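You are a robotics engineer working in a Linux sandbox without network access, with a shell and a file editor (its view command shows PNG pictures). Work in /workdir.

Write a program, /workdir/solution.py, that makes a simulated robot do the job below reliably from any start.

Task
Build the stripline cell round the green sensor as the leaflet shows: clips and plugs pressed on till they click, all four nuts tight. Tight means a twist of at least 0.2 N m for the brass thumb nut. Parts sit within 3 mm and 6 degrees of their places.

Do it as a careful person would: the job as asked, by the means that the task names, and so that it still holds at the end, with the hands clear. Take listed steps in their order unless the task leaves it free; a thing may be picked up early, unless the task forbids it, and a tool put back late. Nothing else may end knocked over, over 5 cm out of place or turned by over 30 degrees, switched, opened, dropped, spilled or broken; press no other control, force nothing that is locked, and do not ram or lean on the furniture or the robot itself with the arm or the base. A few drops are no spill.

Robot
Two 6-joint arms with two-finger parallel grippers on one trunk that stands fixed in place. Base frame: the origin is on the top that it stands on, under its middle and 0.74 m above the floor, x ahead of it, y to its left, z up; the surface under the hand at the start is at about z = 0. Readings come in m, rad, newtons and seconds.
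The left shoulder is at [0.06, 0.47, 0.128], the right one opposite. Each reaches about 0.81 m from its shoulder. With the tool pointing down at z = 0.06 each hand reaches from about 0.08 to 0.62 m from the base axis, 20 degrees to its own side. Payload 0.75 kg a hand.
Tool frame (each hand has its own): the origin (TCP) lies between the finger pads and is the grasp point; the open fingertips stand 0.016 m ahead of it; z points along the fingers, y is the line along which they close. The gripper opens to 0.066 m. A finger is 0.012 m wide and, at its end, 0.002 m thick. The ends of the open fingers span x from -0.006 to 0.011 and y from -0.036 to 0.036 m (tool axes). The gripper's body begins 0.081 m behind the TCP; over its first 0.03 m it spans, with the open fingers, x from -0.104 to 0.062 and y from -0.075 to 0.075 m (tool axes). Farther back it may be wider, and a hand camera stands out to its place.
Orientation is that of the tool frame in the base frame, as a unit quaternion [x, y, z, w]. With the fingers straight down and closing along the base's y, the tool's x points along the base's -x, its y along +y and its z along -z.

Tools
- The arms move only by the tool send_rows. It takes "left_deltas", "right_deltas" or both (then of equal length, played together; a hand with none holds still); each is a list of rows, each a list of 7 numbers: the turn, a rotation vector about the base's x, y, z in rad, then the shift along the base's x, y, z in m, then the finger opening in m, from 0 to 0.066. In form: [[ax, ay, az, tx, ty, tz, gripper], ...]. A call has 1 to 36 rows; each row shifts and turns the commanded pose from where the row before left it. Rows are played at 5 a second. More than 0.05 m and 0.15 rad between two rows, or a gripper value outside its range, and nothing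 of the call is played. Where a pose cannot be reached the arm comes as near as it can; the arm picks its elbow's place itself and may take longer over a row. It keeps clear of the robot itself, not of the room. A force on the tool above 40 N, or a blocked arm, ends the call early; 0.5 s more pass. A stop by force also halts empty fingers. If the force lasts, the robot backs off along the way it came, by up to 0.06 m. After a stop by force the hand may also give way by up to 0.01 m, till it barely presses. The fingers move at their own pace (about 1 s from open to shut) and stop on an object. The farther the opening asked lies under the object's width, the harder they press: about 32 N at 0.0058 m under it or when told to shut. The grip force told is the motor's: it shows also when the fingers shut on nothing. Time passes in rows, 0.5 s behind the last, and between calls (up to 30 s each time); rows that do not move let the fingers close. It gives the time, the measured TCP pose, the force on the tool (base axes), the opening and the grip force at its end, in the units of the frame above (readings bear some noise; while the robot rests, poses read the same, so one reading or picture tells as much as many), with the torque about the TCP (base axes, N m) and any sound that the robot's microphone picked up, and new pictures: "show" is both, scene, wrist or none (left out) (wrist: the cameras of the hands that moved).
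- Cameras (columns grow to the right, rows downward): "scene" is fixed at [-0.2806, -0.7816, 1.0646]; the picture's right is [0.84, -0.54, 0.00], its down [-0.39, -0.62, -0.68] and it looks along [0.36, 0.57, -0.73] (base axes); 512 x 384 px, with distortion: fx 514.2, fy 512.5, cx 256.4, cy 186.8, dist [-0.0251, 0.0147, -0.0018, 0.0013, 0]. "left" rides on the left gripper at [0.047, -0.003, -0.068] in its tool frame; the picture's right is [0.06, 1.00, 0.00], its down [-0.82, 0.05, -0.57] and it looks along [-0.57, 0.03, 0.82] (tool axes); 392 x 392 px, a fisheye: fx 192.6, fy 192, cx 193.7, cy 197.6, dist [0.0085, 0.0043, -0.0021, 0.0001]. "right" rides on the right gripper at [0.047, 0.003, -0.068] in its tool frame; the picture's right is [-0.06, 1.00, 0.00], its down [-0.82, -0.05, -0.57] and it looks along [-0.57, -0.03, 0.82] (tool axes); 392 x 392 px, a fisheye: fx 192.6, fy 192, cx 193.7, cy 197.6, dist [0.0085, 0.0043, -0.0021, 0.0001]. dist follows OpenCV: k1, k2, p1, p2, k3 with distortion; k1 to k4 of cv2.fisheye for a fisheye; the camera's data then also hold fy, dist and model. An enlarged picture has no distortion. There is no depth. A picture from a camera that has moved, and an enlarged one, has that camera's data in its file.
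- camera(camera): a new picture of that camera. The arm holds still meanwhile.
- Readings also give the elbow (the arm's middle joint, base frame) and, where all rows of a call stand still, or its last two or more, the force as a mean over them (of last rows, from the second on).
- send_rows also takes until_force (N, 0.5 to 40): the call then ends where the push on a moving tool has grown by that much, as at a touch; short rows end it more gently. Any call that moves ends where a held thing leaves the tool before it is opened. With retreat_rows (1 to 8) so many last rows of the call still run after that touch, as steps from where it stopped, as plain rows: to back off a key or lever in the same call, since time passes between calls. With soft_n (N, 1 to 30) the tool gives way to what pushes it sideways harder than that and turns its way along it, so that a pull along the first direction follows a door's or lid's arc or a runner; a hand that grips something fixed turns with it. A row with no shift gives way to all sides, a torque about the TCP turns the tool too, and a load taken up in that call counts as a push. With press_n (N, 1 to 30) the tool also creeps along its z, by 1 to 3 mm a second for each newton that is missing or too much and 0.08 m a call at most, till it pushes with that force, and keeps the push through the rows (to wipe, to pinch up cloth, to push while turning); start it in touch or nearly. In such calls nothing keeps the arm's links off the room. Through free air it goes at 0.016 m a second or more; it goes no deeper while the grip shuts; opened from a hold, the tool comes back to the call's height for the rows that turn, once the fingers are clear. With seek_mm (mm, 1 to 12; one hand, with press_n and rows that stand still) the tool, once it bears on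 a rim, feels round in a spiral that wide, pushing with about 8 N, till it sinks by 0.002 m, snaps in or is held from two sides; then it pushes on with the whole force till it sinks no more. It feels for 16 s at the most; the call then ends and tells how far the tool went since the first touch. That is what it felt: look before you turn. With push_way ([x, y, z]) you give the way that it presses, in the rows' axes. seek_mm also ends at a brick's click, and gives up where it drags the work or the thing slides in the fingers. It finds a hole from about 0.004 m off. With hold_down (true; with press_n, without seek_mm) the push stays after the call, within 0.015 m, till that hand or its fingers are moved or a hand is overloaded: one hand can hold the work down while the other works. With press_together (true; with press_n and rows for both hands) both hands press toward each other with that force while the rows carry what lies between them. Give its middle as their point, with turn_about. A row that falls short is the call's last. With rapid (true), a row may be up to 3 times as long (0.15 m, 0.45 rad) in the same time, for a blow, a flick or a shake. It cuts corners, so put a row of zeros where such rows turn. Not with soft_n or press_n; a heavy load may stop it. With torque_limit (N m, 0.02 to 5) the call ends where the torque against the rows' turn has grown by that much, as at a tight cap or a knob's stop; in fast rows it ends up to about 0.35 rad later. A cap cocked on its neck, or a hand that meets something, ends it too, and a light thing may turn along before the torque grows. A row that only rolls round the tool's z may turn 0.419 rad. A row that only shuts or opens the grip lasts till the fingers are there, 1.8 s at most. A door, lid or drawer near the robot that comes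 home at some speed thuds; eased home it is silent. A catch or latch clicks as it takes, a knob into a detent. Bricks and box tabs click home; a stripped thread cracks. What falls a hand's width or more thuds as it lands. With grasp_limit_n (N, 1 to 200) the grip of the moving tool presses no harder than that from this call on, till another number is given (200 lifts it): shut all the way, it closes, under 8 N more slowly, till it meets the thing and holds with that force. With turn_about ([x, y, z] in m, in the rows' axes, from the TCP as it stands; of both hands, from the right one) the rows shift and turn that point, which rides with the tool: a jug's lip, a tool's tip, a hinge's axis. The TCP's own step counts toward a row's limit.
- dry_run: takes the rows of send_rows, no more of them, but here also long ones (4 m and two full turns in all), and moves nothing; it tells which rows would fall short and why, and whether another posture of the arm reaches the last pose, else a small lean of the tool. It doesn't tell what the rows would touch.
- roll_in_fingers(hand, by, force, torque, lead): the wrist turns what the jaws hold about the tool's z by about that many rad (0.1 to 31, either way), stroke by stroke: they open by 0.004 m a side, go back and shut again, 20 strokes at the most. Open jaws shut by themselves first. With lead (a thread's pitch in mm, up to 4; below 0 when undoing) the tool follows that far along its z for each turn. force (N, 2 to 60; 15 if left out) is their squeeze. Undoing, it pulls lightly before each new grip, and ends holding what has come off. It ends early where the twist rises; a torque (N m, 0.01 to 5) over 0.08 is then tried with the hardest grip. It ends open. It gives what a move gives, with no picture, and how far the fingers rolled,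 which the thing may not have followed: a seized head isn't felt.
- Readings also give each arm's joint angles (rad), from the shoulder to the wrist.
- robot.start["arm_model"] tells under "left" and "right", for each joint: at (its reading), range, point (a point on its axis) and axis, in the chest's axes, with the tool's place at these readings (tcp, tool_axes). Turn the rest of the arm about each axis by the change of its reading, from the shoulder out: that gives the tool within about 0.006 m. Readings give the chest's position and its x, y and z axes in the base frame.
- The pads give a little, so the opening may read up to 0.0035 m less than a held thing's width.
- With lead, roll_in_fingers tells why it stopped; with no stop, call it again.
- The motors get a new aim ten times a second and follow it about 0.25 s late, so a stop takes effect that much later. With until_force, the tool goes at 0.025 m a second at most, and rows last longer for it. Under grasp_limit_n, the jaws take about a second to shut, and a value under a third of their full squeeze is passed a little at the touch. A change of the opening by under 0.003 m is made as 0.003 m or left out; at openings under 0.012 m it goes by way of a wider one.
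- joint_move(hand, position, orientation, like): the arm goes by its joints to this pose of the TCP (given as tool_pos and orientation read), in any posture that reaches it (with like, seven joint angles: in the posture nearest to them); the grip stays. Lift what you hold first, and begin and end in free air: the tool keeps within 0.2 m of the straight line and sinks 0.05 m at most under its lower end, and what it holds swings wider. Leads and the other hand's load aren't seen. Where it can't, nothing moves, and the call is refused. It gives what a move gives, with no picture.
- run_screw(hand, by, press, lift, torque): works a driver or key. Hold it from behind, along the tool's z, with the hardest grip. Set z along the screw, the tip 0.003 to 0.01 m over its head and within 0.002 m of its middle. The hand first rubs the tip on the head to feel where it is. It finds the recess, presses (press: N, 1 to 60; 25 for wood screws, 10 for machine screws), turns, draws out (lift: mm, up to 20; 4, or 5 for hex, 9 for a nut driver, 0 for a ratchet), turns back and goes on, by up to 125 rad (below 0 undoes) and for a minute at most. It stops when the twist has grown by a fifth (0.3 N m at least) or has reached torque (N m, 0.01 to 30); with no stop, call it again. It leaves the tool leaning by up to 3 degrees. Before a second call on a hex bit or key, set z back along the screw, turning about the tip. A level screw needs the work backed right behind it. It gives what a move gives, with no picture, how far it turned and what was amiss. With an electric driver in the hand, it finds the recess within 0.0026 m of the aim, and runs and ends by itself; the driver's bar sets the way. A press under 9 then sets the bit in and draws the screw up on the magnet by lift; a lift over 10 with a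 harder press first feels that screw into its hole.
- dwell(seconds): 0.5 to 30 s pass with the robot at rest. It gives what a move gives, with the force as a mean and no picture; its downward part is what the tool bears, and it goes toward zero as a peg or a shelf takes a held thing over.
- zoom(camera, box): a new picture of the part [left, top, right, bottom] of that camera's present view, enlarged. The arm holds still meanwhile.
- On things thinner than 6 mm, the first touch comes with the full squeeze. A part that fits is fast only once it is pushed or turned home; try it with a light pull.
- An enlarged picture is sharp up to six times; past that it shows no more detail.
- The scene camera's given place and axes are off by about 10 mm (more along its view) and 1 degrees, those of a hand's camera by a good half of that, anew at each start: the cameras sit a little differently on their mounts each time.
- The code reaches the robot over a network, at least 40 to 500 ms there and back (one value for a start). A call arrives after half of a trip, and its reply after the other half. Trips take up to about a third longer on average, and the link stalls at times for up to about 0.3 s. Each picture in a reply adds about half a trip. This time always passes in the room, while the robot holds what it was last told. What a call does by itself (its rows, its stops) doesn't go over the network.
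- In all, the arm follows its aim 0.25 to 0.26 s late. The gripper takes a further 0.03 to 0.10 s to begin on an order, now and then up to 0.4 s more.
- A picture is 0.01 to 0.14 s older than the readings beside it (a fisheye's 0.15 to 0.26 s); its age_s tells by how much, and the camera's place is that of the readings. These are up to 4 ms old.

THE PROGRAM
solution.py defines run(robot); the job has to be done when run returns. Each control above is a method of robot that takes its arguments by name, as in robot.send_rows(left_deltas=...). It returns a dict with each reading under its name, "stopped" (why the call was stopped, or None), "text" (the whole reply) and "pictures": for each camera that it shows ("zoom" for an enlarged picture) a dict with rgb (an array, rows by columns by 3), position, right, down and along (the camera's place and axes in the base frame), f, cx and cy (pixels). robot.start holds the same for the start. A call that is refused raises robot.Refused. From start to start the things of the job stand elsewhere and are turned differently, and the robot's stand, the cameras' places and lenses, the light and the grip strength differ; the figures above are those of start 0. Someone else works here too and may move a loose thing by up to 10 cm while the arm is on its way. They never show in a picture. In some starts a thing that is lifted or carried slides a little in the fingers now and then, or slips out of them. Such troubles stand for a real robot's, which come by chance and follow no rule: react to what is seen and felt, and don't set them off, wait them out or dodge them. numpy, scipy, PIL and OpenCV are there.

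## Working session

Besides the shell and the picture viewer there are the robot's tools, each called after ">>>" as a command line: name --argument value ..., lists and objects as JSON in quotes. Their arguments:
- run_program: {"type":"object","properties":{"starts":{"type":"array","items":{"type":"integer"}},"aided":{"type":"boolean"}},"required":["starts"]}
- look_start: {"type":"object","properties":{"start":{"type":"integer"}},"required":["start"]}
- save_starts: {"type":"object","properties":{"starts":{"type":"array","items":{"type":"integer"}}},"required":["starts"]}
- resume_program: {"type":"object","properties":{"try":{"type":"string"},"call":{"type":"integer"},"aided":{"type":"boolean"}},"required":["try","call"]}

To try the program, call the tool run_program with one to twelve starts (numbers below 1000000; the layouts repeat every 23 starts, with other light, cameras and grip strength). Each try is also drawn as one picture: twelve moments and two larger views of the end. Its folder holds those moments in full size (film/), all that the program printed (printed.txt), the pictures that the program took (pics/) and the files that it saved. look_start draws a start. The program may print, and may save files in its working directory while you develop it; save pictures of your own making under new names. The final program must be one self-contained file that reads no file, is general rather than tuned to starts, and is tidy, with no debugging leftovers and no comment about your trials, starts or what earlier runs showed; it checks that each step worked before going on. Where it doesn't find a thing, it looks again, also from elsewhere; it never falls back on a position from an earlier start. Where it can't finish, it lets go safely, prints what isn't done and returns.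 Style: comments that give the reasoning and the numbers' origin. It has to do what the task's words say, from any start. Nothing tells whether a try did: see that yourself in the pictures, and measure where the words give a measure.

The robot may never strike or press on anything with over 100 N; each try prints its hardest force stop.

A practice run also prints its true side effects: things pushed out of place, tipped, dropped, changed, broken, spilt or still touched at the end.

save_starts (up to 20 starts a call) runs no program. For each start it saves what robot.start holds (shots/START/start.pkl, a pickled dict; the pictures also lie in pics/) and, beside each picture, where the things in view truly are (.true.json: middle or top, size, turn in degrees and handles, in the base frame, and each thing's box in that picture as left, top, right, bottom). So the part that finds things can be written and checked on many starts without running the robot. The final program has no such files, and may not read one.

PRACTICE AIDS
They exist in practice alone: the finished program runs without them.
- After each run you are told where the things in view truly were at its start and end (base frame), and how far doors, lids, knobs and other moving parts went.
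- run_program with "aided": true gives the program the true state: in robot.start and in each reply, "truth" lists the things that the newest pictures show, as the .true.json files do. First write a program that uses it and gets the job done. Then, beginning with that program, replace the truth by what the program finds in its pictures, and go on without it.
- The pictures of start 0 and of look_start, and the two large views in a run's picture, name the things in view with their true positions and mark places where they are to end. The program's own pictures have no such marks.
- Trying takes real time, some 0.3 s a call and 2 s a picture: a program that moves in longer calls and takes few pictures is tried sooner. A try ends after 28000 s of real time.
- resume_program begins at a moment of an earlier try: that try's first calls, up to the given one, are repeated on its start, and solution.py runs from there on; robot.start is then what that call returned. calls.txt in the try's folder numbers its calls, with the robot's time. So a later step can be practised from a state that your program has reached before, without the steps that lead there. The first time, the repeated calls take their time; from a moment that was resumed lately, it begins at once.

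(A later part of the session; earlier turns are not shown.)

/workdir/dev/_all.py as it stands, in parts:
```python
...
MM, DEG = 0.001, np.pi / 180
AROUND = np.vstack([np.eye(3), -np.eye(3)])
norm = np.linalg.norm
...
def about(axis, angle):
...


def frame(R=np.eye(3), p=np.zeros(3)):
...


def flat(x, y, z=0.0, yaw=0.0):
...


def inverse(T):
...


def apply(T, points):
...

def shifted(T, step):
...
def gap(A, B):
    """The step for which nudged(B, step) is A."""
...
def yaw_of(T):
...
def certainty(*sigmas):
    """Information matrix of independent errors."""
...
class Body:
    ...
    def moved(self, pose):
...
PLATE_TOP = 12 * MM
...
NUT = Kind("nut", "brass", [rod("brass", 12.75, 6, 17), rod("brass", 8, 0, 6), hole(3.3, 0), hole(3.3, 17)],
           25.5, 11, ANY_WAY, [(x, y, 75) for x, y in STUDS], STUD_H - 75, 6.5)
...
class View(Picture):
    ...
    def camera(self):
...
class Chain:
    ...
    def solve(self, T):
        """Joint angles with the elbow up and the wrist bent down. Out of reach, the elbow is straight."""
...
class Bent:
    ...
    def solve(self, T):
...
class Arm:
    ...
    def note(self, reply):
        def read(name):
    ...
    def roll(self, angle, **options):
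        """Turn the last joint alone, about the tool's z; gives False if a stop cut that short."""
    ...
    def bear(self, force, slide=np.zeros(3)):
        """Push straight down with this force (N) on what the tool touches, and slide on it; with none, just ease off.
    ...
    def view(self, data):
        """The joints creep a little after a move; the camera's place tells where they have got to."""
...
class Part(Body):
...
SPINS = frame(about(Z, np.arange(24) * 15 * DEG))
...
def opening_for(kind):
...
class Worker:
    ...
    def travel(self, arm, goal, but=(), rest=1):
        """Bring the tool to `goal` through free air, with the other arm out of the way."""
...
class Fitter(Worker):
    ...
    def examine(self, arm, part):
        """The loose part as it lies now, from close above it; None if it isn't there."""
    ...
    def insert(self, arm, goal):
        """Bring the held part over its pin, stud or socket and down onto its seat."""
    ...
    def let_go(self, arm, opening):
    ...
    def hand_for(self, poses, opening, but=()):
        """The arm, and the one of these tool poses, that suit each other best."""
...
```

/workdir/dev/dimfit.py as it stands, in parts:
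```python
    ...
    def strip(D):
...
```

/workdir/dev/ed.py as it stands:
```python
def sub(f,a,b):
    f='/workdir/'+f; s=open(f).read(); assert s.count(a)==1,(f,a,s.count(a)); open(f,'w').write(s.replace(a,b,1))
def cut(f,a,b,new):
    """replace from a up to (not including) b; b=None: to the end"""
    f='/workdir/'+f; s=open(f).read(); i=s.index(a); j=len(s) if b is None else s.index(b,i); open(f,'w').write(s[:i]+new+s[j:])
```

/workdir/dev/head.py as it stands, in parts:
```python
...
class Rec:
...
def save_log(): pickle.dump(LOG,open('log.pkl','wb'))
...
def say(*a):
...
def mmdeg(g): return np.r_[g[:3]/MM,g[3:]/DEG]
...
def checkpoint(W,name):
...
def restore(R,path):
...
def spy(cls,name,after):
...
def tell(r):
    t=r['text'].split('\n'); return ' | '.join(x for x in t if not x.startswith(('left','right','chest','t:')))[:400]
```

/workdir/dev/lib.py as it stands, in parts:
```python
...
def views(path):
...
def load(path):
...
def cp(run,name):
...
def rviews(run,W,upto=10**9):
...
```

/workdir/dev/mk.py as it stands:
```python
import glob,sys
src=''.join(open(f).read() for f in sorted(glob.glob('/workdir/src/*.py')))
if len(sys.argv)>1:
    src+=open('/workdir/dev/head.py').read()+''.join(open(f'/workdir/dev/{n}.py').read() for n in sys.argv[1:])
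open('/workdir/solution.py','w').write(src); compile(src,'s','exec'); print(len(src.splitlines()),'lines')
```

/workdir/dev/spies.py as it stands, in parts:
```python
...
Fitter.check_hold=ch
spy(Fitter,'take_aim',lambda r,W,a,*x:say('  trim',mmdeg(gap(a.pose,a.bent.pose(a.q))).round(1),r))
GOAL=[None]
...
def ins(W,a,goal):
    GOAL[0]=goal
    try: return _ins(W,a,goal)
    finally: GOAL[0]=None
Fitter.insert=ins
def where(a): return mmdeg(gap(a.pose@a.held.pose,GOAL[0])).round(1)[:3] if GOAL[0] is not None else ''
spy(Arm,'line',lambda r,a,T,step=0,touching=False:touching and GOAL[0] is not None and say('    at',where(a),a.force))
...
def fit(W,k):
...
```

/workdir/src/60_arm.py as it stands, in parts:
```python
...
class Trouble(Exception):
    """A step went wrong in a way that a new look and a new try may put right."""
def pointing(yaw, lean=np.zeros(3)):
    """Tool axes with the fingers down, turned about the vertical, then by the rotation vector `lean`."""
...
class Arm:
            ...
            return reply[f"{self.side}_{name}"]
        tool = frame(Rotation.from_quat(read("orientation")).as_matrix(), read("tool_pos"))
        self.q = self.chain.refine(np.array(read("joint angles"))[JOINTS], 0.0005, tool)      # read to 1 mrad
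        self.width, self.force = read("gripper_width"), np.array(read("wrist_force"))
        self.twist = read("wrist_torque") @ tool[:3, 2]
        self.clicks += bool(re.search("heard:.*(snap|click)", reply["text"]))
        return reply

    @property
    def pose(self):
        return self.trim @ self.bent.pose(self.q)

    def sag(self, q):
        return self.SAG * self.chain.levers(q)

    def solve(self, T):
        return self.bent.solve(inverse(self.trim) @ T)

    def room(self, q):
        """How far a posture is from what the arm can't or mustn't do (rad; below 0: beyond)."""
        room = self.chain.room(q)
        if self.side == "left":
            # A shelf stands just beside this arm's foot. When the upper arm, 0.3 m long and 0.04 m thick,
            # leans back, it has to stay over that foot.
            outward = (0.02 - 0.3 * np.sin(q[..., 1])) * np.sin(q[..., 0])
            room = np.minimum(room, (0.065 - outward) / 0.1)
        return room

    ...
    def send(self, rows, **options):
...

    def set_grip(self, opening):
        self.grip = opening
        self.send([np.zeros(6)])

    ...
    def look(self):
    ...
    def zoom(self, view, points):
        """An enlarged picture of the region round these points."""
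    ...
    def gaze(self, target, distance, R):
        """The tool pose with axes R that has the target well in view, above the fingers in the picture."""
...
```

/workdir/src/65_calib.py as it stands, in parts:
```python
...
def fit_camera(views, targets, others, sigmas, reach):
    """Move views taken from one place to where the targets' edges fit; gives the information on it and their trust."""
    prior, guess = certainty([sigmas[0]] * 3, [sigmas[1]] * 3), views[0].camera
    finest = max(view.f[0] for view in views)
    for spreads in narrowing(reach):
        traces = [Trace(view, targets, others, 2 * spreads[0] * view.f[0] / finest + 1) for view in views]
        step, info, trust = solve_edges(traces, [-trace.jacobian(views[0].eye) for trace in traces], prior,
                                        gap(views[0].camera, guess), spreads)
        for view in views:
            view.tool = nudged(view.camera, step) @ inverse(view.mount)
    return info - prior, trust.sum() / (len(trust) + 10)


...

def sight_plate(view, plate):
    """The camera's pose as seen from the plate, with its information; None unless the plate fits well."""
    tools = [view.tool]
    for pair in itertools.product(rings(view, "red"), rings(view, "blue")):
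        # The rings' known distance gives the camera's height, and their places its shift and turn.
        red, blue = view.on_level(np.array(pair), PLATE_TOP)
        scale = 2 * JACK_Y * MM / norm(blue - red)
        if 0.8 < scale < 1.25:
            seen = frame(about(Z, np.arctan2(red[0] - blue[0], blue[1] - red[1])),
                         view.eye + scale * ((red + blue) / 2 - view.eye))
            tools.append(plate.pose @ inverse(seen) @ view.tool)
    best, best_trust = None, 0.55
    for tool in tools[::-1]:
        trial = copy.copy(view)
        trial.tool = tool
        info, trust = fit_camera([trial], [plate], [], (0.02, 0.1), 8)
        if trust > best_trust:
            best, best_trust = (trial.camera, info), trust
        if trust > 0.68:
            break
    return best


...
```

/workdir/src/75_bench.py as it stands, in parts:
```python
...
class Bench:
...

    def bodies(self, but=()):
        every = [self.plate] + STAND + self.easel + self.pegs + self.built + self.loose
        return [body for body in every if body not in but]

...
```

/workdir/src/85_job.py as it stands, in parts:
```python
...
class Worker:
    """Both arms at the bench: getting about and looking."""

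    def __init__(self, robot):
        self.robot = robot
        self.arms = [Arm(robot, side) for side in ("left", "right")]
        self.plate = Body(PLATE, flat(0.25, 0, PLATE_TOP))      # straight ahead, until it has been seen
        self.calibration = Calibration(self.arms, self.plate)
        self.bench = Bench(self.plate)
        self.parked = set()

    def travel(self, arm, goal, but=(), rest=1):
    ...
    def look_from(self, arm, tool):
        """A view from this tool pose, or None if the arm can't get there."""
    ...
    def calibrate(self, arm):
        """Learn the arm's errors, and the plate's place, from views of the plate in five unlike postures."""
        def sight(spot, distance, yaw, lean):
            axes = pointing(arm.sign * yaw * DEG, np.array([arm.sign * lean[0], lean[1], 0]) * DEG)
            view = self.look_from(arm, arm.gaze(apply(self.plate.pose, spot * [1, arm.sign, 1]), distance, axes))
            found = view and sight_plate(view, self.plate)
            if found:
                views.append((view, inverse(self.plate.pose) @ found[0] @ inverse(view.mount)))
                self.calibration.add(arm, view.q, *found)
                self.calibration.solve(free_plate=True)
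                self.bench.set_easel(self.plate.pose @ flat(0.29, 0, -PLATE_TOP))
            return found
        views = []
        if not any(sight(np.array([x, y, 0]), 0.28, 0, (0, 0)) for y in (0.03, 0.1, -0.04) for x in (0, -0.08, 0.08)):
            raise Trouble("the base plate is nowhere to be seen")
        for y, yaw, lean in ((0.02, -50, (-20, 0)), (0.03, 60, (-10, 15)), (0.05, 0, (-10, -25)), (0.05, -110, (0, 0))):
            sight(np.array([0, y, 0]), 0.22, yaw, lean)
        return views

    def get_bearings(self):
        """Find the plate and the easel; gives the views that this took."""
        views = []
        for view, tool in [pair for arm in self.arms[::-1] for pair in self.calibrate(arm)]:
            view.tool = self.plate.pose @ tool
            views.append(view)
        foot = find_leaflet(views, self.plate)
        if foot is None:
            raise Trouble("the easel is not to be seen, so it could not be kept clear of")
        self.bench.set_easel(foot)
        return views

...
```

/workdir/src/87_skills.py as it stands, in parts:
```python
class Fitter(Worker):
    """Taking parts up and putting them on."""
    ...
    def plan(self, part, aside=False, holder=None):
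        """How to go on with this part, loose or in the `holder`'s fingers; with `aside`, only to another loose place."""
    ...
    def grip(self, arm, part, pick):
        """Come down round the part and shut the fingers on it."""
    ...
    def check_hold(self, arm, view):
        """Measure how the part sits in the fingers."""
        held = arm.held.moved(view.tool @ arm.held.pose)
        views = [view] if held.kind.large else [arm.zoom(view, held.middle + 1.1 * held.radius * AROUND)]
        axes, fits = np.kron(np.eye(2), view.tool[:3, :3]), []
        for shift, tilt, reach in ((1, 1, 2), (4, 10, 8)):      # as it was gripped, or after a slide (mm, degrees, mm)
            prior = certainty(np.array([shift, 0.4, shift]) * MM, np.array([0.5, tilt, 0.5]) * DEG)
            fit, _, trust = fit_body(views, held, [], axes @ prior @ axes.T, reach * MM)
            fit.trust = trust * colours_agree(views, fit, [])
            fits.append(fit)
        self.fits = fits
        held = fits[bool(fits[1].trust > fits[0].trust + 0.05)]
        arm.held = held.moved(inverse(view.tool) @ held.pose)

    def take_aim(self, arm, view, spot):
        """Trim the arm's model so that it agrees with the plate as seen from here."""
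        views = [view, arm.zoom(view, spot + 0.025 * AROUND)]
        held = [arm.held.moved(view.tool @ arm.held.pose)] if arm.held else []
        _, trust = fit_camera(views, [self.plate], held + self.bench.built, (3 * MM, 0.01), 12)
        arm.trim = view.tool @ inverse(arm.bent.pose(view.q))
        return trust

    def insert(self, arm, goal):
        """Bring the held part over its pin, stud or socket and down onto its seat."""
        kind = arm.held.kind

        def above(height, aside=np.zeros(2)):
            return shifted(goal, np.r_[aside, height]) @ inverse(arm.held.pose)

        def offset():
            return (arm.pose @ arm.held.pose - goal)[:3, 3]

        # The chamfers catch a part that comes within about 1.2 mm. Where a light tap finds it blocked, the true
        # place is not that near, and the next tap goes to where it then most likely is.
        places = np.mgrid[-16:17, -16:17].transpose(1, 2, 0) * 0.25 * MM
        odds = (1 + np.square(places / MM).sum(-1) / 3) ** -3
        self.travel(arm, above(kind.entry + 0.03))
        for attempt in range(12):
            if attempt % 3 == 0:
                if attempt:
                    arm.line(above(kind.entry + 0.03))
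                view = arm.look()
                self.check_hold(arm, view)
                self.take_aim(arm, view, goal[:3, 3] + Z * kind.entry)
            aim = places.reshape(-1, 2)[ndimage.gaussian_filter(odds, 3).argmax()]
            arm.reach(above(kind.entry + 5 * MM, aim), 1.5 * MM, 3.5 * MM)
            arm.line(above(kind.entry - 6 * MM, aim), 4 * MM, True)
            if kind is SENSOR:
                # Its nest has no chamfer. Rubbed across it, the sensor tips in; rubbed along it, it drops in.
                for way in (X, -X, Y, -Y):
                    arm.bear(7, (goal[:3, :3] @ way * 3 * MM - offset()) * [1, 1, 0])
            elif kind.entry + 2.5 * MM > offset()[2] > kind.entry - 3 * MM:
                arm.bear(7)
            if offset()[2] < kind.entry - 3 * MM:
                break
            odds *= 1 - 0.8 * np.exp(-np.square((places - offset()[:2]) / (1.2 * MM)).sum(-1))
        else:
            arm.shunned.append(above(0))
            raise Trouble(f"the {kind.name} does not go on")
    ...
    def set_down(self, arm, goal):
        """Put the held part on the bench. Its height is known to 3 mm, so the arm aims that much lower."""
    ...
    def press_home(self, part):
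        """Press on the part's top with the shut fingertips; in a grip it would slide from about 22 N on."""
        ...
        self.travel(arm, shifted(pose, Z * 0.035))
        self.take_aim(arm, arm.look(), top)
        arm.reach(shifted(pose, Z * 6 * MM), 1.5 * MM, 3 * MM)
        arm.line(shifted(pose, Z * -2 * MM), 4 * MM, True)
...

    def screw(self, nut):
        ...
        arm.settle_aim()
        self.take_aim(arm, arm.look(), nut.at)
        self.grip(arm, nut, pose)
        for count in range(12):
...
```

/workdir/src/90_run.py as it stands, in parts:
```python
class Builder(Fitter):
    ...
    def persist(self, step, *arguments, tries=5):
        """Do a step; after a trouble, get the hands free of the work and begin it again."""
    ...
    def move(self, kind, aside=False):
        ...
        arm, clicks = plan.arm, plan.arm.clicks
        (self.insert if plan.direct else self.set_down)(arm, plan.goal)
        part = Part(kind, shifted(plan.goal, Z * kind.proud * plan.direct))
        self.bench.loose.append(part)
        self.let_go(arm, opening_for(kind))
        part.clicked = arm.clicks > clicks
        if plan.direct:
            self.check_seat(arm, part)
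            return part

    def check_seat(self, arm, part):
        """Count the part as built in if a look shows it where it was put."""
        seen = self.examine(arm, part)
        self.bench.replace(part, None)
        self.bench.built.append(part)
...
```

View /workdir/tmp/m.png

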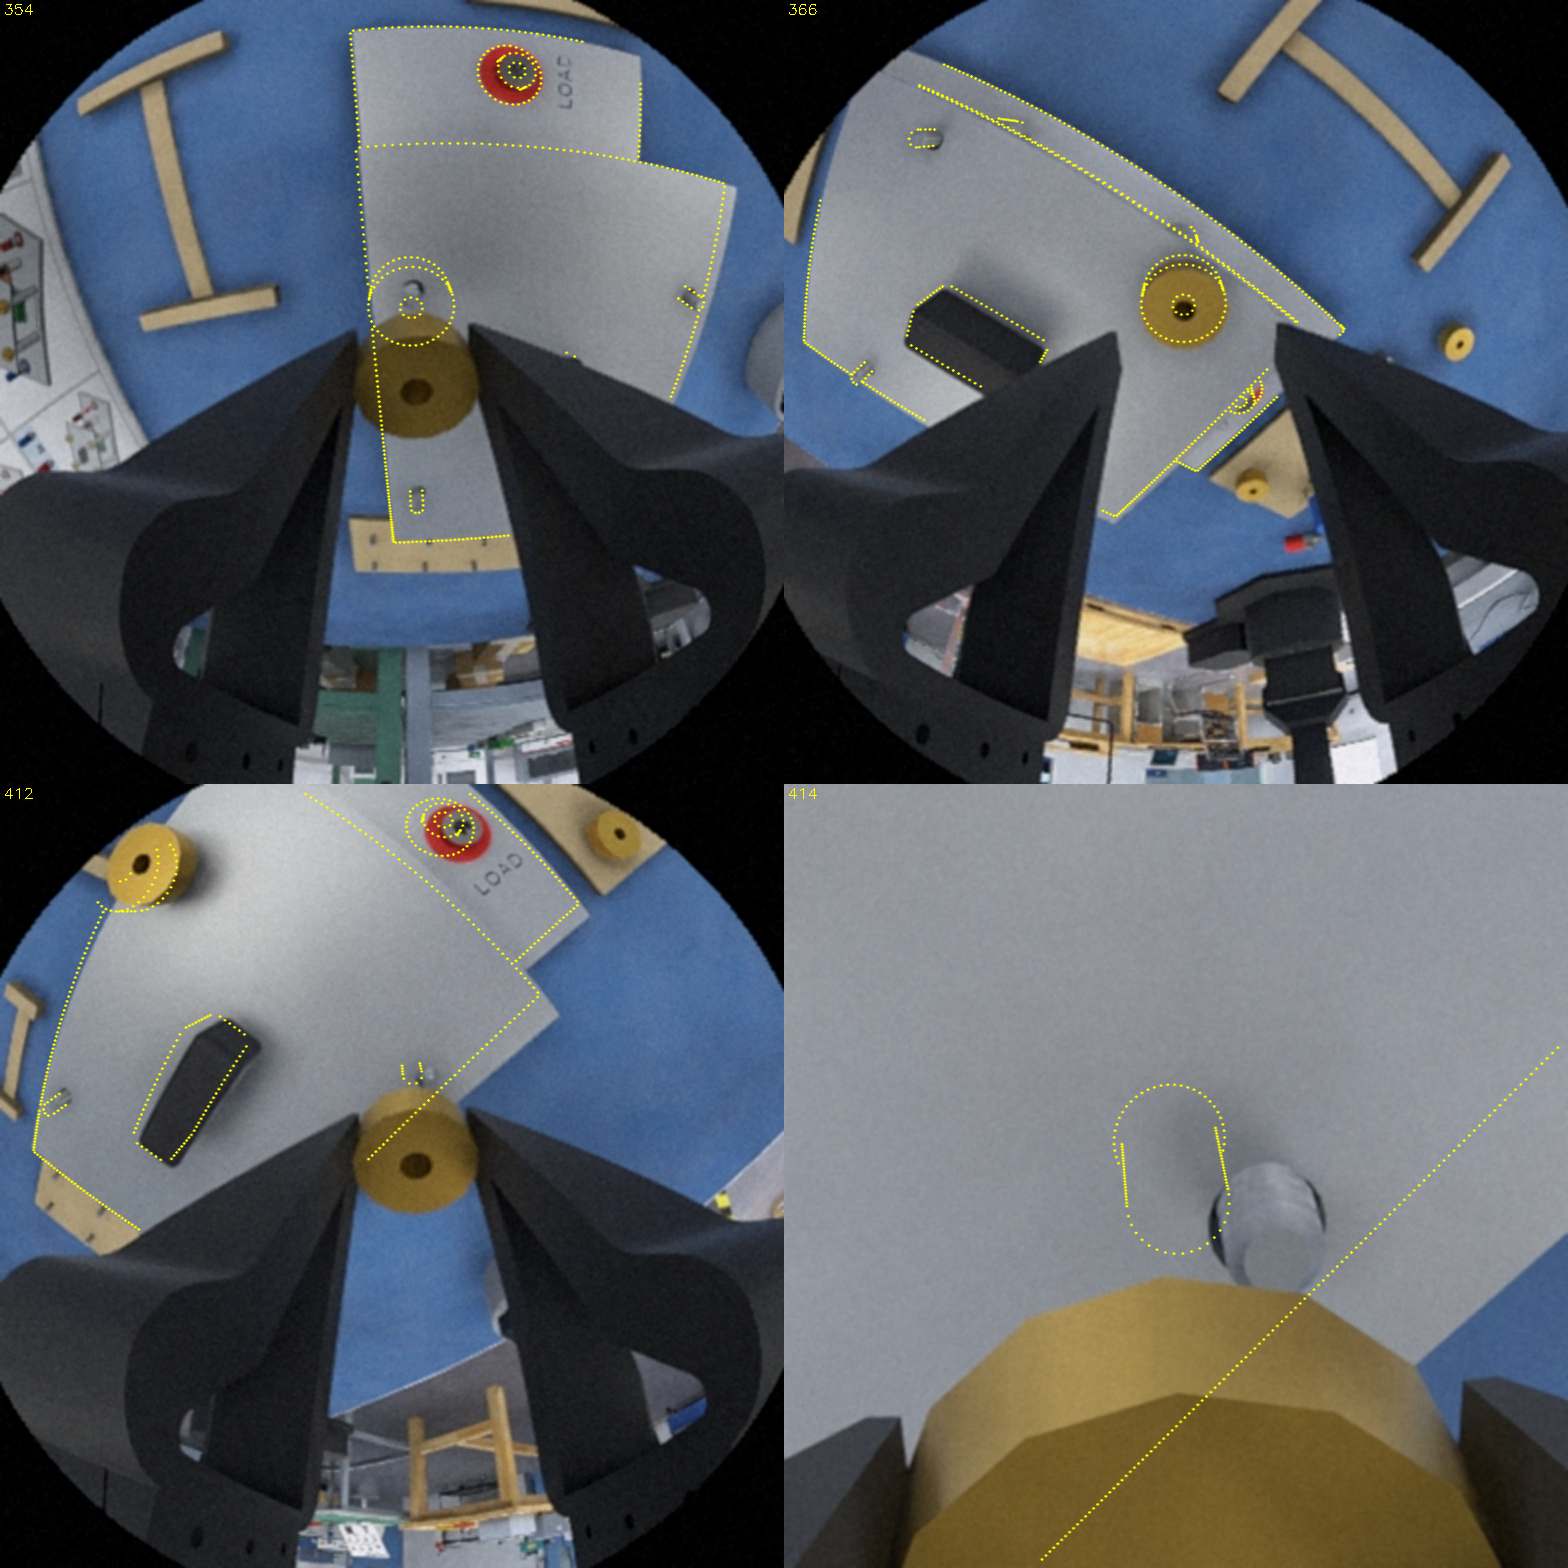

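```bash
cd /workdir && cat > dev/t34.py <<'E'
from lib import *
run=sys.argv[1]; W=cp(run,sys.argv[2]); a0,a1=int(sys.argv[3]),int(sys.argv[4]); side=sys.argv[5]
L=load(run); last=int(open(f'/workdir/runs/{run}/calls.txt').read().strip().split('\n')[-1].split()[0]); base=last-(len(L)-1)
a=[x for x in W.arms if x.side==side][0]; a.trim=frame(); p0=None
np.set_printoptions(precision=1,suppress=True)
for i,(n,k,r) in enumerate(L):
    if a0<=i+base<=a1 and 'left_tool_pos' in r:
        a.note(r); p=a.pose
        if p0 is None: p0=p
        rows=np.array(k.get(side+'_deltas',[[0]*7]))
        print(i+base,n[:4],len(rows),'cmd',rows[:,3:6].sum(0)/MM,round(norm(rows[:,:3].sum(0)),2),'pos',(p-p0)[:3,3]/MM,'tilt',p[:2,2]/DEG,'F',a.force,'tw',round(a.twist,2),'w',round(a.width/MM,1),'STOP' if r['stopped'] else '')
E
cd dev && python t34.py 036_start1 nut1 365 402 right
```

```text
365 join 1 cmd [0. 0. 0.] 0.0 pos [0. 0. 0.] tilt [-0.3 -0.2] F [ 8.  10.8  1.5] tw 0.04 w 35.7 
368 send 5 cmd [ -0.5   4.2 -50.5] 0.02 pos [ -0.4   1.6 -37.6] tilt [ 0.6 -0.1] F [0.7 0.  3.2] tw -0.11 w 35.7 
369 send 1 cmd [0. 0. 0.] 0.0 pos [ -1.1   2.4 -38.3] tilt [ 0.7 -0. ] F [1.1 1.  4.9] tw -0.05 w 24.4 
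370 send 5 cmd [ 0.2 -4.  -8.5] 0.02 pos [ -0.7   2.7 -38.4] tilt [0.8 0.1] F [ 3.7  4.9 13.5] tw 0.06 w 24.1 
371 send 13 cmd [0. 0. 0.] 5.0 pos [ -1.7   3.4 -40.4] tilt [ 0.8 -0.3] F [2.5 3.9 9.9] tw -0.07 w 23.8 
372 send 2 cmd [ 2.5  3.8 15.1] 0.04 pos [ -1.6   3.3 -40.3] tilt [ 0.8 -0.2] F [ 1.3  2.8 -0.1] tw -0.07 w 23.8 
373 send 1 cmd [0. 0. 0.] 0.0 pos [ -1.2   3.3 -40.3] tilt [ 0.8 -0.2] F [0.7 2.1 0.3] tw -0.06 w 35.8 
374 send 13 cmd [0. 0. 0.] 5.0 pos [ -1.6   2.5 -40.2] tilt [ 0.5 -0. ] F [-1.8  0.5 -0.2] tw 0.02 w 35.8 
375 send 1 cmd [0. 0. 0.] 0.0 pos [ -1.    2.5 -40.1] tilt [0.6 0. ] F [3.9 4.8 0.1] tw 0.09 w 23.8 
376 send 13 cmd [0. 0. 0.] 5.0 pos [ -1.4   2.9 -40.4] tilt [ 0.8 -0.1] F [5.6 7.3 3.5] tw -0.11 w 23.8 
377 send 1 cmd [0. 0. 0.] 0.0 pos [ -1.3   2.9 -40.4] tilt [ 0.8 -0.1] F [ 2.5  3.2 -1.2] tw -0.1 w 35.8 
378 send 13 cmd [0. 0. 0.] 5.0 pos [ -1.3   1.6 -40.2] tilt [ 0.7 -0.1] F [-1.5 -1.4 -2.5] tw 0.11 w 35.8 
379 send 1 cmd [0. 0. 0.] 0.0 pos [ -1.3   2.3 -40.3] tilt [0.7 0. ] F [-0.8  0.8  0.1] tw 0.08 w 23.8 
380 send 13 cmd [0. 0. 0.] 5.0 pos [ -1.3   2.5 -40.3] tilt [ 0.8 -0.2] F [-1.3 -1.4  0.6] tw -0.09 w 23.8 
381 send 1 cmd [0. 0. 0.] 0.0 pos [ -1.2   2.6 -40.4] tilt [ 0.8 -0.2] F [ 1.   1.1 -1.2] tw -0.1 w 35.8 
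382 send 13 cmd [0. 0. 0.] 5.0 pos [ -0.1   2.7 -39.8] tilt [1.  0.1] F [1.6 3.3 0.4] tw 0.09 w 35.8 
383 send 1 cmd [0. 0. 0.] 0.0 pos [ -0.7   2.6 -40. ] tilt [0.8 0.1] F [ 2.2  3.  -0.2] tw 0.01 w 23.8 
384 send 5 cmd [ -2.1  -3.6 -15.2] 0.04 pos [ -0.9   2.7 -40.1] tilt [0.9 0. ] F [1.  2.1 9.2] tw -0.11 w 23.8 
385 send 13 cmd [0. 0. 0.] 5.0 pos [ -3.8   8.2 -42.1] tilt [1.1 0.5] F [-0.3  4.2  3.3] tw -0.36 w 23.4 
386 send 2 cmd [ 2.   3.7 15.2] 0.04 pos [ -4.4   6.8 -41.7] tilt [0.8 0.1] F [-1.8  0.7 -0.4] tw -0.14 w 23.4 
387 send 1 cmd [0. 0. 0.] 0.0 pos [ -2.5   3.  -41.6] tilt [ 0.6 -0.4] F [-0.8  0.1 -1.4] tw -0.07 w 35.4 
388 send 13 cmd [0. 0. 0.] 5.0 pos [ -1.7   2.2 -41.3] tilt [ 0.6 -0.3] F [-1.7 -2.1 -2.2] tw 0.08 w 35.4 
389 send 1 cmd [0. 0. 0.] 0.0 pos [ -0.5   1.5 -41.3] tilt [ 0.5 -0.2] F [4.8 6.9 2.6] tw 0.03 w 23.8 
390 send 13 cmd [0. 0. 0.] 5.0 pos [  3.7   3.5 -41.2] tilt [1.3 0.7] F [4.  3.9 0.2] tw 0.26 w 22.9 STOP
391 send 2 cmd [ 1.5  2.  12.4] 0.03 pos [  2.3   2.5 -40.8] tilt [1.  0.4] F [ 0.6  1.1 -7.3] tw 0.23 w 22.9 
392 send 1 cmd [0. 0. 0.] 0.05 pos [  2.3   2.4 -40.7] tilt [0.9 0.4] F [ 3.   2.7 -5.4] tw -0.21 w 22.9 
393 send 1 cmd [0. 0. 0.] 0.05 pos [  2.4   2.  -40.7] tilt [0.9 0.3] F [ 0.9 -0.4 -4.3] tw -0.14 w 22.6 
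394 send 1 cmd [0. 0. 0.] 0.05 pos [  3.8   1.6 -40.1] tilt [1.1 0.3] F [ 2.6  1.2 -4.3] tw 0.08 w 21.1 
395 send 1 cmd [0. 0. 0.] 0.05 pos [  4.7   1.3 -39.8] tilt [1.1 0.4] F [ 5.8  5.1 -2.9] tw 0.09 w 20.6 
396 send 1 cmd [0. 0. 0.] 0.05 pos [  5.5   1.  -39.7] tilt [1.3 0.4] F [ 7.7  7.5 -2.3] tw -0.0 w 19.9 
397 send 1 cmd [0. 0. 0.] 0.05 pos [  6.2   0.6 -39.6] tilt [1.5 0.3] F [ 6.1  5.8 -3.5] tw 0.05 w 19.6 
398 send 1 cmd [0. 0. 0.] 0.05 pos [  6.4   0.5 -39.5] tilt [1.5 0.3] F [ 6.8  4.6 -3.3] tw -0.38 w 19.8 
399 send 1 cmd [0. 0. 0.] 0.05 pos [  4.4  -1.1 -39.6] tilt [ 1.  -0.1] F [ 3.6  1.  -3.6] tw -0.39 w 19.6 
400 send 2 cmd [-1.5 -1.   0.4] 0.01 pos [  4.4  -1.2 -39.6] tilt [ 1.  -0.1] F [ 6.3  5.  -3.2] tw -0.17 w 19.6 
401 send 1 cmd [0. 0. 0.] 0.0 pos [  1.2   1.1 -37.5] tilt [0.8 0.3] F [ 5.7  4.1 -2.9] tw -0.09 w 35.5 
402 send 4 cmd [ 1.4 -1.7 48.1] 0.02 pos [ 1.5  1.4 10.4] tilt [1.2 0.8] F [ 0.3 -0.9 -3.2] tw 0.11 w 35.5 
```

```bash
cd /workdir && ls runs | tail -8; cat > dev/t35.py <<'E'
from lib import *
L=load('036_start1'); r=L[390-346][2]; print(r['stopped']); print([x for x in r['text'].split('\n') if not x.startswith(('left','right','chest'))])
for run in sys.argv[1:]:
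    L=load(run); q0=None
    for i,(n,k,r) in enumerate(L):
        if n=='send_rows':
            rows=np.array(k['right_deltas']); rot=rows[:,:3].sum(0); q=r['right_joint angles'][6]
            T=Rotation.from_quat(r['right_orientation']).as_matrix()
            if abs(rot[2])>0.02 : print(i,len(rows),round(-rot[2],2),'q',q,'dq',round(q-q0,3),'tw',round(np.array(r['right_wrist_torque'])@T[:,2],2),'w',r['right_gripper_width'],'z',r['right_tool_pos'],'STOP' if r['stopped'] else '')
            q0=q
        elif 'right_joint angles' in r: q0=r['right_joint angles'][6]
E
cd dev && python t35.py 033_start1 | cut -c1-400
```

```text
029_start1
030_start1
031_start1
032_start1
033_start1
034_start1
035_start1
036_start1
stopped in row 2 (right hand): the torque grew by the amount asked; the commanded pose is now the measured one
['t: 556.9', 'stopped in row 2 (right hand): the torque grew by the amount asked; the commanded pose is now the measured one']
8 22 -2.22 q -2.845 dq -2.21 tw 0.06 w 0.0357 z [0.3385, -0.0764, 0.1554] 
15 14 5.69 q 2.836 dq 5.684 tw -0.13 w 0.0238 z [0.3385, -0.0743, 0.1147] 
18 14 -5.68 q -2.843 dq -5.693 tw 0.06 w 0.0338 z [0.3386, -0.0739, 0.1153] 
20 14 5.68 q 2.838 dq 5.685 tw -0.12 w 0.0238 z [0.3387, -0.0741, 0.1148] 
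22 14 -5.68 q -2.843 dq -5.697 tw 0.08 w 0.0338 z [0.3383, -0.0739, 0.1155] 
24 14 5.68 q 2.838 dq 5.683 tw -0.06 w 0.0238 z [0.3385, -0.0745, 0.1149] 
26 14 -5.68 q -2.834 dq -5.684 tw 0.07 w 0.0338 z [0.338, -0.074, 0.1156] 
28 14 5.68 q -0.449 dq 2.394 tw 0.32 w 0.0238 z [0.3386, -0.0736, 0.1155] STOP
29 1 0.03 q -0.44 dq 0.009 tw -0.24 w 0.0238 z [0.3386, -0.0736, 0.1155] 
30 1 0.03 q -0.415 dq 0.025 tw -0.29 w 0.0238 z [0.3386, -0.0739, 0.1154] 
31 1 0.03 q -0.393 dq 0.022 tw -0.37 w 0.0238 z [0.3386, -0.0741, 0.1154] 
32 1 0.03 q -0.361 dq 0.032 tw -0.36 w 0.0238 z [0.3386, -0.0745, 0.1155] 
33 1 0.03 q -0.332 dq 0.029 tw -0.42 w 0.0238 z [0.3386, -0.0746, 0.1155] 
34 1 0.03 q -0.297 dq 0.035 tw -0.41 w 0.0238 z [0.3386, -0.0746, 0.1155] 
```

```bash
cd /workdir
python - <<'E'
import sys; sys.path.insert(0,'dev')
from ed import *
sub('src/65_calib.py','''    prior, guess = certainty([sigmas[0]] * 3, [sigmas[1]] * 3), views[0].camera''','''    prior, guess = certainty(*sigmas), views[0].camera''')
sub('src/65_calib.py','''fit_camera([trial], [plate], [], (0.02, 0.1), 8)''','''fit_camera([trial], cell, others, ([0.02] * 3, [0.1] * 3), 8)''')
sub('src/65_calib.py','''def sight_plate(view, plate):
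    """The camera's pose as seen from the plate, with its information; None unless the plate fits well."""
    tools = [view.tool]''','''def sight_plate(view, cell, others=()):
    """The camera's pose as seen from the plate, with its information; None unless the cell, plate first, fits well."""
    tools, plate = [view.tool], cell[0]''')
sub('src/65_calib.py','fit_camera([trial], cell, others,','fit_camera([trial], cell, list(others),')
sub('src/85_job.py','sight_plate(view, self.plate)','sight_plate(view, [self.plate])')
E
cat > dev/t36.py <<'E'
from lib import *
import time
def go(run,name,base,calls):
    W=cp(run,name); V=rviews(run,W)
    for v in V:
        if v.i+base in calls:
            out=[]
            held=[]
            for reach in (2.5,6,14,28):
                t=copy.copy(v); t0=time.time()
                _,tr=fit_camera([t],[W.plate]+W.bench.built,held,([8*MM,8*MM,0.7*MM],[0.002,0.002,0.04]),reach)
                ch=v.camera@inverse(t.camera); g=gap(ch@W.plate.pose,W.plate.pose)
                out.append(f'{tr:.2f} {g[0]/MM:5.1f} {g[1]/MM:5.1f} {g[5]/DEG:5.1f}')
            print(v.i+base,' | '.join(out),round(time.time()-t0,2))
go('036_start1','nut0',346,(354,362,366,412,424,428,438,447,457,466))
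E
cd dev && python t36.py
```

```text
354 0.61  -0.6  -0.1  -0.0 | 0.61  -0.6  -0.1   0.0 | 0.61  -0.6  -0.1   0.0 | 0.61  -0.6  -0.1   0.0 0.24
362 0.63  -0.6  -1.0  -0.0 | 0.63  -0.6  -1.0  -0.0 | 0.63  -0.6  -0.9  -0.0 | 0.63  -0.6  -0.9  -0.0 0.23
366 0.58  -0.1  -0.9   0.1 | 0.58  -0.1  -1.3   0.1 | 0.44  10.7  -7.3   0.0 | 0.44  10.7  -7.2   0.0 0.26
412 0.62  -3.7  -2.8  -1.9 | 0.62  -3.7  -2.7  -1.9 | 0.62  -3.7  -2.8  -1.9 | 0.62  -3.7  -2.8  -1.9 0.24
424 0.65  -4.5  -3.5  -1.9 | 0.65  -4.5  -3.5  -1.9 | 0.65  -4.5  -3.5  -1.9 | 0.65  -4.5  -3.5  -1.9 0.24
428 0.54  -3.6  -3.1  -2.4 | 0.54  -3.6  -3.1  -2.4 | 0.55  -3.6  -3.1  -2.4 | 0.54  -3.6  -3.1  -2.4 0.25
438 0.28  -3.1  -2.7   0.0 | 0.56  -5.4  -3.2  -2.5 | 0.56  -5.4  -3.2  -2.5 | 0.56  -5.4  -3.2  -2.5 0.24
447 0.37  -3.6  -2.6  -1.6 | 0.59  -5.4  -4.3  -2.5 | 0.59  -5.4  -4.3  -2.5 | 0.59  -5.4  -4.3  -2.5 0.24
457 0.29  -3.7  -3.2  -0.4 | 0.56  -5.3  -3.5  -2.4 | 0.56  -5.3  -3.5  -2.3 | 0.56  -5.3  -3.5  -2.3 0.25
466 0.28  -3.1  -3.4   0.1 | 0.56  -5.2  -3.3  -2.4 | 0.56  -5.3  -3.3  -2.4 | 0.56  -5.3  -3.3  -2.4 0.25
```

```bash
cd /workdir && python - <<'E'
import sys; sys.path.insert(0,'dev')
from ed import *
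sub('src/75_bench.py','''    def bodies(self, but=()):''','''    @property
    def cell(self):
        return [self.plate] + self.built

    def move_plate(self, seen):
        """Put the plate, and all that is built on it, flat on the bench where it was seen."""
        change = flat(*seen[:2, 3], PLATE_TOP, yaw_of(seen)) @ inverse(self.plate.pose)
        for body in self.cell:
            body.pose = change @ body.pose
        self.cached = None

    def bodies(self, but=()):''')
sub('src/60_arm.py','''    def sag(self, q):''','''    def load(self, tool):
        """What the fingers hold, as it stands with the tool at this pose."""
        return [self.held.moved(tool @ self.held.pose)] if self.held else []

    def sag(self, q):''')
sub('src/60_arm.py','''    def set_grip(self, opening):
        self.grip = opening
        self.send([np.zeros(6)])''','''    def set_grip(self, opening, **options):
        self.grip = opening
        self.send([np.zeros(6)], **options)''')
sub('src/85_job.py','''        if not any(sight(np.array([x, y, 0]), 0.28, 0, (0, 0)) for y in (0.03, 0.1, -0.04) for x in (0, -0.08, 0.08)):''','''        if not any(sight(spot, 0.28, 0, (0, 0)) for spot in self.PLATE_SPOTS):''')
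sub('src/85_job.py','''    def __init__(self, robot):
        self.robot = robot''','''    PLATE_SPOTS = np.array([(x, y, 0) for y in (0.03, 0.1, -0.04) for x in (0, -0.08, 0.08)])      # to look for it at

    def __init__(self, robot):
        self.robot = robot''')
sub('src/85_job.py','''    """Both arms at the bench: getting about and looking."""

''','''    """Both arms at the bench: getting about and looking."""
''')
sub('src/85_job.py','''    def get_bearings(self):''','''    def find_plate(self, arm):
        """Look for the plate from high above, in case it has been pushed far."""
        for spot in apply(self.plate.pose, self.PLATE_SPOTS * [1, arm.sign, 1]):
            view = self.look_from(arm, arm.gaze(spot, 0.3, pointing(0)))
            found = view and sight_plate(view, self.bench.cell, arm.load(view.tool))
            if found:
                return self.bench.move_plate(view.camera @ inverse(found[0]) @ self.plate.pose)

    def follow_plate(self, arm, view):
        """The plate stands loose, and work on it may push it by some millimetres: fit its place to this view."""
        fits = []
        for reach in (3, 8, 24):
            trial = copy.copy(view)
            sigmas = [8 * MM, 8 * MM, 0.7 * MM], [0.002, 0.002, 0.04]
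            fits.append((fit_camera([trial], self.bench.cell, arm.load(view.tool), sigmas, reach)[1], trial.camera))
        trust, camera = max(fits, key=lambda fit: fit[0])
        self.trusts = [fit[0] for fit in fits]
        if trust < 0.4:
            self.find_plate(arm)
            raise Trouble("the base plate is not where it was")
        self.bench.move_plate(view.camera @ inverse(camera) @ self.plate.pose)

    def get_bearings(self):''')
cut('src/87_skills.py','    def take_aim(self','        # The chamfers catch a part','''    def take_aim(self, arm, view, spot):
        """Trim the arm's model so that it agrees with the plate as seen from here, above all round this spot of it."""
        self.follow_plate(arm, view)
        views = [view, arm.zoom(view, apply(self.plate.pose, spot) + 0.025 * AROUND)]
        others = arm.load(view.tool) + self.bench.built
        _, trust = fit_camera(views, [self.plate], others, ([2 * MM, 2 * MM, 1 * MM], [0.007] * 3), 12)
        arm.trim = view.tool @ inverse(arm.bent.pose(view.q))
        return trust

    def on_plate(self, pose):
        return inverse(self.plate.pose) @ pose

    def insert(self, arm, seat):
        """Bring the held part over its pin, stud or socket and down onto its seat (in the plate's frame)."""
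        kind = arm.held.kind

        def above(height, aside=np.zeros(2)):
            return shifted(self.plate.pose @ seat, np.r_[aside, height]) @ inverse(arm.held.pose)

        def offset():
            return (arm.pose @ arm.held.pose - self.plate.pose @ seat)[:3, 3]

''')
sub('src/87_skills.py','self.take_aim(arm, view, goal[:3, 3] + Z * kind.entry)','self.take_aim(arm, view, seat[:3, 3] + Z * kind.entry)')
sub('src/87_skills.py','(goal[:3, :3] @ way * 3 * MM - offset())','(self.plate.pose[:3, :3] @ way * 3 * MM - offset())')
sub('src/87_skills.py','held = arm.held.moved(view.tool @ arm.held.pose)\n        views = [view] if','held, = arm.load(view.tool)\n        views = [view] if')
sub('src/87_skills.py','''        self.take_aim(arm, arm.look(), top)
        arm.reach(shifted(pose, Z * 6 * MM)''','''        pose = self.aim_at(arm, pose)
        arm.reach(shifted(pose, Z * 6 * MM)''')
sub('src/87_skills.py','''        self.take_aim(arm, arm.look(), nut.at)
        self.grip(arm, nut, pose)''','''        self.grip(arm, nut, self.aim_at(arm, pose))''')
sub('src/87_skills.py','''    def insert(self, arm, seat):''','''    def aim_at(self, arm, pose):
        """A tool pose at the cell, after a look from above it."""
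        pose = self.on_plate(pose)
        self.take_aim(arm, arm.look(), pose[:3, 3])
        return self.plate.pose @ pose

    def insert(self, arm, seat):''')
sub('src/90_run.py','''        (self.insert if plan.direct else self.set_down)(arm, plan.goal)
        part = Part(kind, shifted(plan.goal, Z * kind.proud * plan.direct))
''','''        if plan.direct:
            seat = self.on_plate(plan.goal)
            self.insert(arm, seat)
            part = Part(kind, shifted(self.plate.pose @ seat, Z * kind.proud))
        else:
            self.set_down(arm, plan.goal)
            part = Part(kind, plan.goal)
''')
sub('dev/spies.py','''spy(Fitter,'take_aim',lambda r,W,a,*x:say('  trim',mmdeg(gap(a.pose,a.bent.pose(a.q))).round(1),r))''','''_ta=Fitter.take_aim
def ta(W,a,*x):
    p=W.plate.pose; r=None
    try: r=_ta(W,a,*x); return r
    finally: say('  plate',mmdeg(gap(W.plate.pose,p))[[0,1,5]].round(1),np.array(W.trusts),'trim',mmdeg(gap(a.pose,a.bent.pose(a.q))).round(1),r)
Fitter.take_aim=ta''')
sub('dev/spies.py','GOAL[0]=goal\n','GOAL[0]=W,goal\n')
sub('dev/spies.py','gap(a.pose@a.held.pose,GOAL[0])','gap(a.pose@a.held.pose,GOAL[0][0].plate.pose@GOAL[0][1])')
sub('dev/head.py',"('left','right','chest','t:')","('left','right','chest','t:','stops so far')")
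E
cat > dev/m4.py <<'E'
def run(robot):
    R=Rec(robot)
    try:
        W=restore(R,'/workdir/runs/036_start1/cp_nut0.pkl')
        for i in range(4): W.persist(W.fit,NUT,tries=3)
        checkpoint(W,'nuts')
    finally: save_log()
E
python dev/mk.py spies m4; grep -n "stops so far" runs/036_start1/printed.txt | head -3 | cut -c1-250
```

```text
2261 lines
24:[442]     stops so far: 1, the hardest at 43 N | stopped in row 3 (right hand): the force on the tool passed its limit at 43 N (the readings are from after the stop); the commanded pose is now the measured one
28:[443]     stops so far: 1, the hardest at 43 N
29:[444]     stops so far: 1, the hardest at 43 N
```

>>> resume_program --try "036_start1" --call 346

```text
start 1: the program ran to its end; ended at 579 s after 75 calls; force stops 0; side effects: none; picture: runs/037_start1/film.png
truly, at the start (base frame, m): pillar middle [0.386, 0.239, 0.044], turned 175.0 degrees; pillar middle [0.382, 0.187, 0.044], turned 175.0 degrees; pillar middle [0.334, 0.243, 0.044], turned 175.0 degrees; pillar middle [0.33, 0.191, 0.044], turned 175.0 degrees; white insulator middle [0.521, 0.109, 0.017], turned 115.0 degrees; white insulator middle [0.342, 0.344, 0.017], turned 37.0 degrees; green sensor middle [0.067, -0.294, 0.009], turned -16.0 degrees; copper strip middle [0.457, 0.115, 0.013], turned -90.0 degrees; cell roof middle [0.469, -0.118, 0.026], turned -87.0 degrees; brass thumb nut middle [0.412, -0.262, 0.009], turned -84.0 degrees; brass thumb nut middle [0.347, -0.357, 0.009], turned -26.0 degrees; brass thumb nut middle [0.227, -0.226, 0.017], turned 180.0 degrees; brass thumb nut middle [0.479, -0.298, 0.009], turned -114.0 degrees; contact clip middle [0.255, 0.304, 0.008], turned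 100.0 degrees; contact clip middle [0.167, 0.324, 0.008], turned 15.0 degrees; blue attenuator middle [0.252, -0.276, 0.033], turned 53.0 degrees
truly, at the end (base frame, m): pillar middle [0.229, 0.032, 0.048], turned 179.0 degrees; pillar middle [0.34, 0.032, 0.048], turned -174.0 degrees; white insulator middle [0.285, 0.07, 0.029], turned 23.0 degrees; copper strip middle [0.284, -0.02, 0.047], turned -90.0 degrees; cell roof middle [0.284, -0.02, 0.099], turned -90.0 degrees; brass thumb nut middle [0.229, -0.072, 0.101], turned -87.0 degrees; brass thumb nut middle [0.341, 0.032, 0.101], turned 68.0 degrees; brass thumb nut middle [0.229, 0.032, 0.101], turned 132.0 degrees; brass thumb nut middle [0.341, -0.072, 0.101], turned -124.0 degrees; contact clip middle [0.285, 0.07, 0.056], turned 55.0 degrees; cell base middle [0.285, -0.02, 0.05], turned -90.0 degrees; septum rest middle [0.457, 0.115, 0.006], turned -90.0 degrees; cell parts board middle [0.304, 0.221, 0.01], turned -94.0 degrees; roof rest middle [0.469, -0.118, 0.006], turned -87.0 degrees; brass nut board middle [0.253, -0.252, 0.004], turned -90.0 degrees; coaxial plug holder middle [0.35, -0.27, 0.007], turned -90.0 degrees
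[346] CP nut0 485 0
[349]   seen nut r [-0.6  0.2  0.8  0.1  1. ] 0.63 U 2.3
[349] take nut r direct 0.07 0 0 [0.477, -0.299, 0.011]
[355]   held [-1.6  0.1  0.5  0.1] [0.56, 0.56] w 23.8
[356]   plate [-0.1 -0.4  0.1] [0.63 0.63 0.63] trim [ 1.3 -0.8 -0.4  0.2  0.4 -0.1] 0.7
[358]     at [ 0.7 -0.2  7.2] [-1.5 -3.1  4. ]
[363]   seen nut r [ 0.3  0.   0.4 -0.3  0.3] 0.62 U 93.81
[363] CP nut1 506 27
[366]   seen nut r [-0.4  0.3  0.6 -0.   0.5] 0.63 U 2.12
[366] take nut r direct 0.08 0 0 [0.411, -0.264, 0.011]
[374]   held [-0.2  0.3  0.   0. ] [0.55, 0.55] w 24.3
[375]   plate [-0.8  0.2 -0.1] [0.69 0.69 0.69] trim [-0.1 -0.2  0.4  0.1  0.1 -0.1] 0.72
[377]     at [0.3 0.3 7.7] [0.6 0.3 7.7]
[382]   seen nut r [-0.1  0.5  1.1 -0.4  0.1] 0.63 U 94.54
[382] CP nut2 529 57
[385]   seen nut r [-0.8  1.3  0.8  0.   0.1] 0.58 U 8.83
[385] take nut r direct 0.13 0 0 [0.225, -0.228, 0.017]
[391]   held [ 0.8  0.  -0.7 -0. ] [0.52, 0.28] w 23.8
[392]   plate [ 0.8  0.6 -0.2] [0.73 0.73 0.73] trim [-0.1 -0.1  0.1  0.1 -0.2 -0.2] 0.79
[396]     at [ 0.5 -0.5  7.4] [ 5.3 14.8  1. ]
[401]   seen nut r [-0.   0.1  0.5  0.2 -0.1] 0.58 U 93.95
[401] CP nut3 551 87
[404]   seen nut r [ 0.4  0.9  0.9  1.  -0. ] 0.58 U 2.35
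[404] take nut r direct 0.24 10 10 [0.347, -0.359, 0.011]
[411]   held [-0.7  0.   0.7 -0.2] [0.58, 0.58] w 24.9
[412]   plate [ 1.4 -1.7  0.8] [0.6 0.6 0.6] trim [ 0.6 -1.2  0.4  0.3 -0.1  0.1] 0.71
[415]     at [ 0.1  1.1 13.4] [ 7.3 12.4  4.4]
[416]     bear 7 [-0.3 -1.4 -5.9] [-0.3 -0.6  7.5] [-4.4 -6.6 -1.1]
[421]   seen nut r [-0.3 -0.1  1.3  0.3  0.5] 0.63 U 94.68
[421] CP nuts 579 119
```

```bash
cd /workdir && cat > dev/m5.py <<'E'
def run(robot):
    R=Rec(robot)
    try:
        W=restore(R,'/workdir/runs/037_start1/cp_nuts.pkl')
        nuts=[p for p in W.bench.built if p.kind is NUT]
        def rep(a,t): say(t,'pos',((a.pose-P0[0])[:3,3]/MM).round(1),'q',round(a.q[5]*a.chain.senses[5],3),'lag',round((a.aim[5]-a.q[5])*a.chain.senses[5],3),'tw',round(-a.twist,2),'w',round(a.width/MM,1),a.force.round(0))
        P0=[None]
        def start(nut,light):
            g=frame(about(Y,np.pi),Z*4.5*MM)@frame(p=-np.array([1.2,0,11])*MM)
            arm,pose=W.hand_for(nut.pose@SPINS@g,opening_for(NUT),[nut])
            q=arm.bent.solve(pose); pose=pose@frame(p=X*1.2*MM)@frame(about(Z,-2.9-q[5]*arm.chain.senses[5]))@frame(p=-X*1.2*MM)
            arm.grip=opening_for(NUT); W.travel(arm,shifted(pose,Z*0.04)); pose=W.aim_at(arm,pose); P0[0]=pose
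            arm.reach(pose,1.2*MM,1.2*MM); rep(arm,'at'); arm.set_grip(0,grasp_limit_n=light); rep(arm,'shut'); return arm
        def steps(arm,d,n,lim):
            out=[]
            for i in range(n):
                arm.roll(d); out.append((round(-arm.twist,2),round(float((arm.aim[5]-arm.q[5])*arm.chain.senses[5]*10.4),2),round(arm.width/MM,1)))
                if abs(arm.twist)>lim and abs(out[-1][1])>lim-0.05: break
            say('steps',d,' '.join(f'{a}/{b}/{c}' for a,b,c in out[-16:]),'n',len(out)); rep(arm,'after')
        # A: light grip, no push
        arm=start(nuts[0],8)
        for k in range(6):
            arm.roll(5.0); rep(arm,f'A{k}'); arm.set_grip(opening_for(NUT)); arm.roll(-5.0); arm.set_grip(0,grasp_limit_n=8 if k<5 else 200)
        rep(arm,'firm'); steps(arm,0.03,20,0.33); arm.zoom(arm.look(),nuts[0].middle+0.02*AROUND)
        steps(arm,-0.02,14,1); steps(arm,0.03,20,0.33)
        W.let_go(arm,opening_for(NUT)); W.examine(arm,nuts[0])
        # B: firm grip, slow from 15 rad on
        arm=start(nuts[1],200)
        for k in range(3):
            if k==0: arm.bear(6)
            arm.roll(5.0); rep(arm,f'B{k}')
            if k==0: arm.bear(0)
            arm.set_grip(opening_for(NUT)); arm.roll(-5.0); arm.set_grip(0)
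        steps(arm,0.08,70,0.3)
        W.let_go(arm,opening_for(NUT)); W.examine(arm,nuts[1]); W.take_aim(arm,arm.look(),np.zeros(3))
    finally: save_log()
E
python dev/mk.py spies m5
```

```text
2290 lines
```

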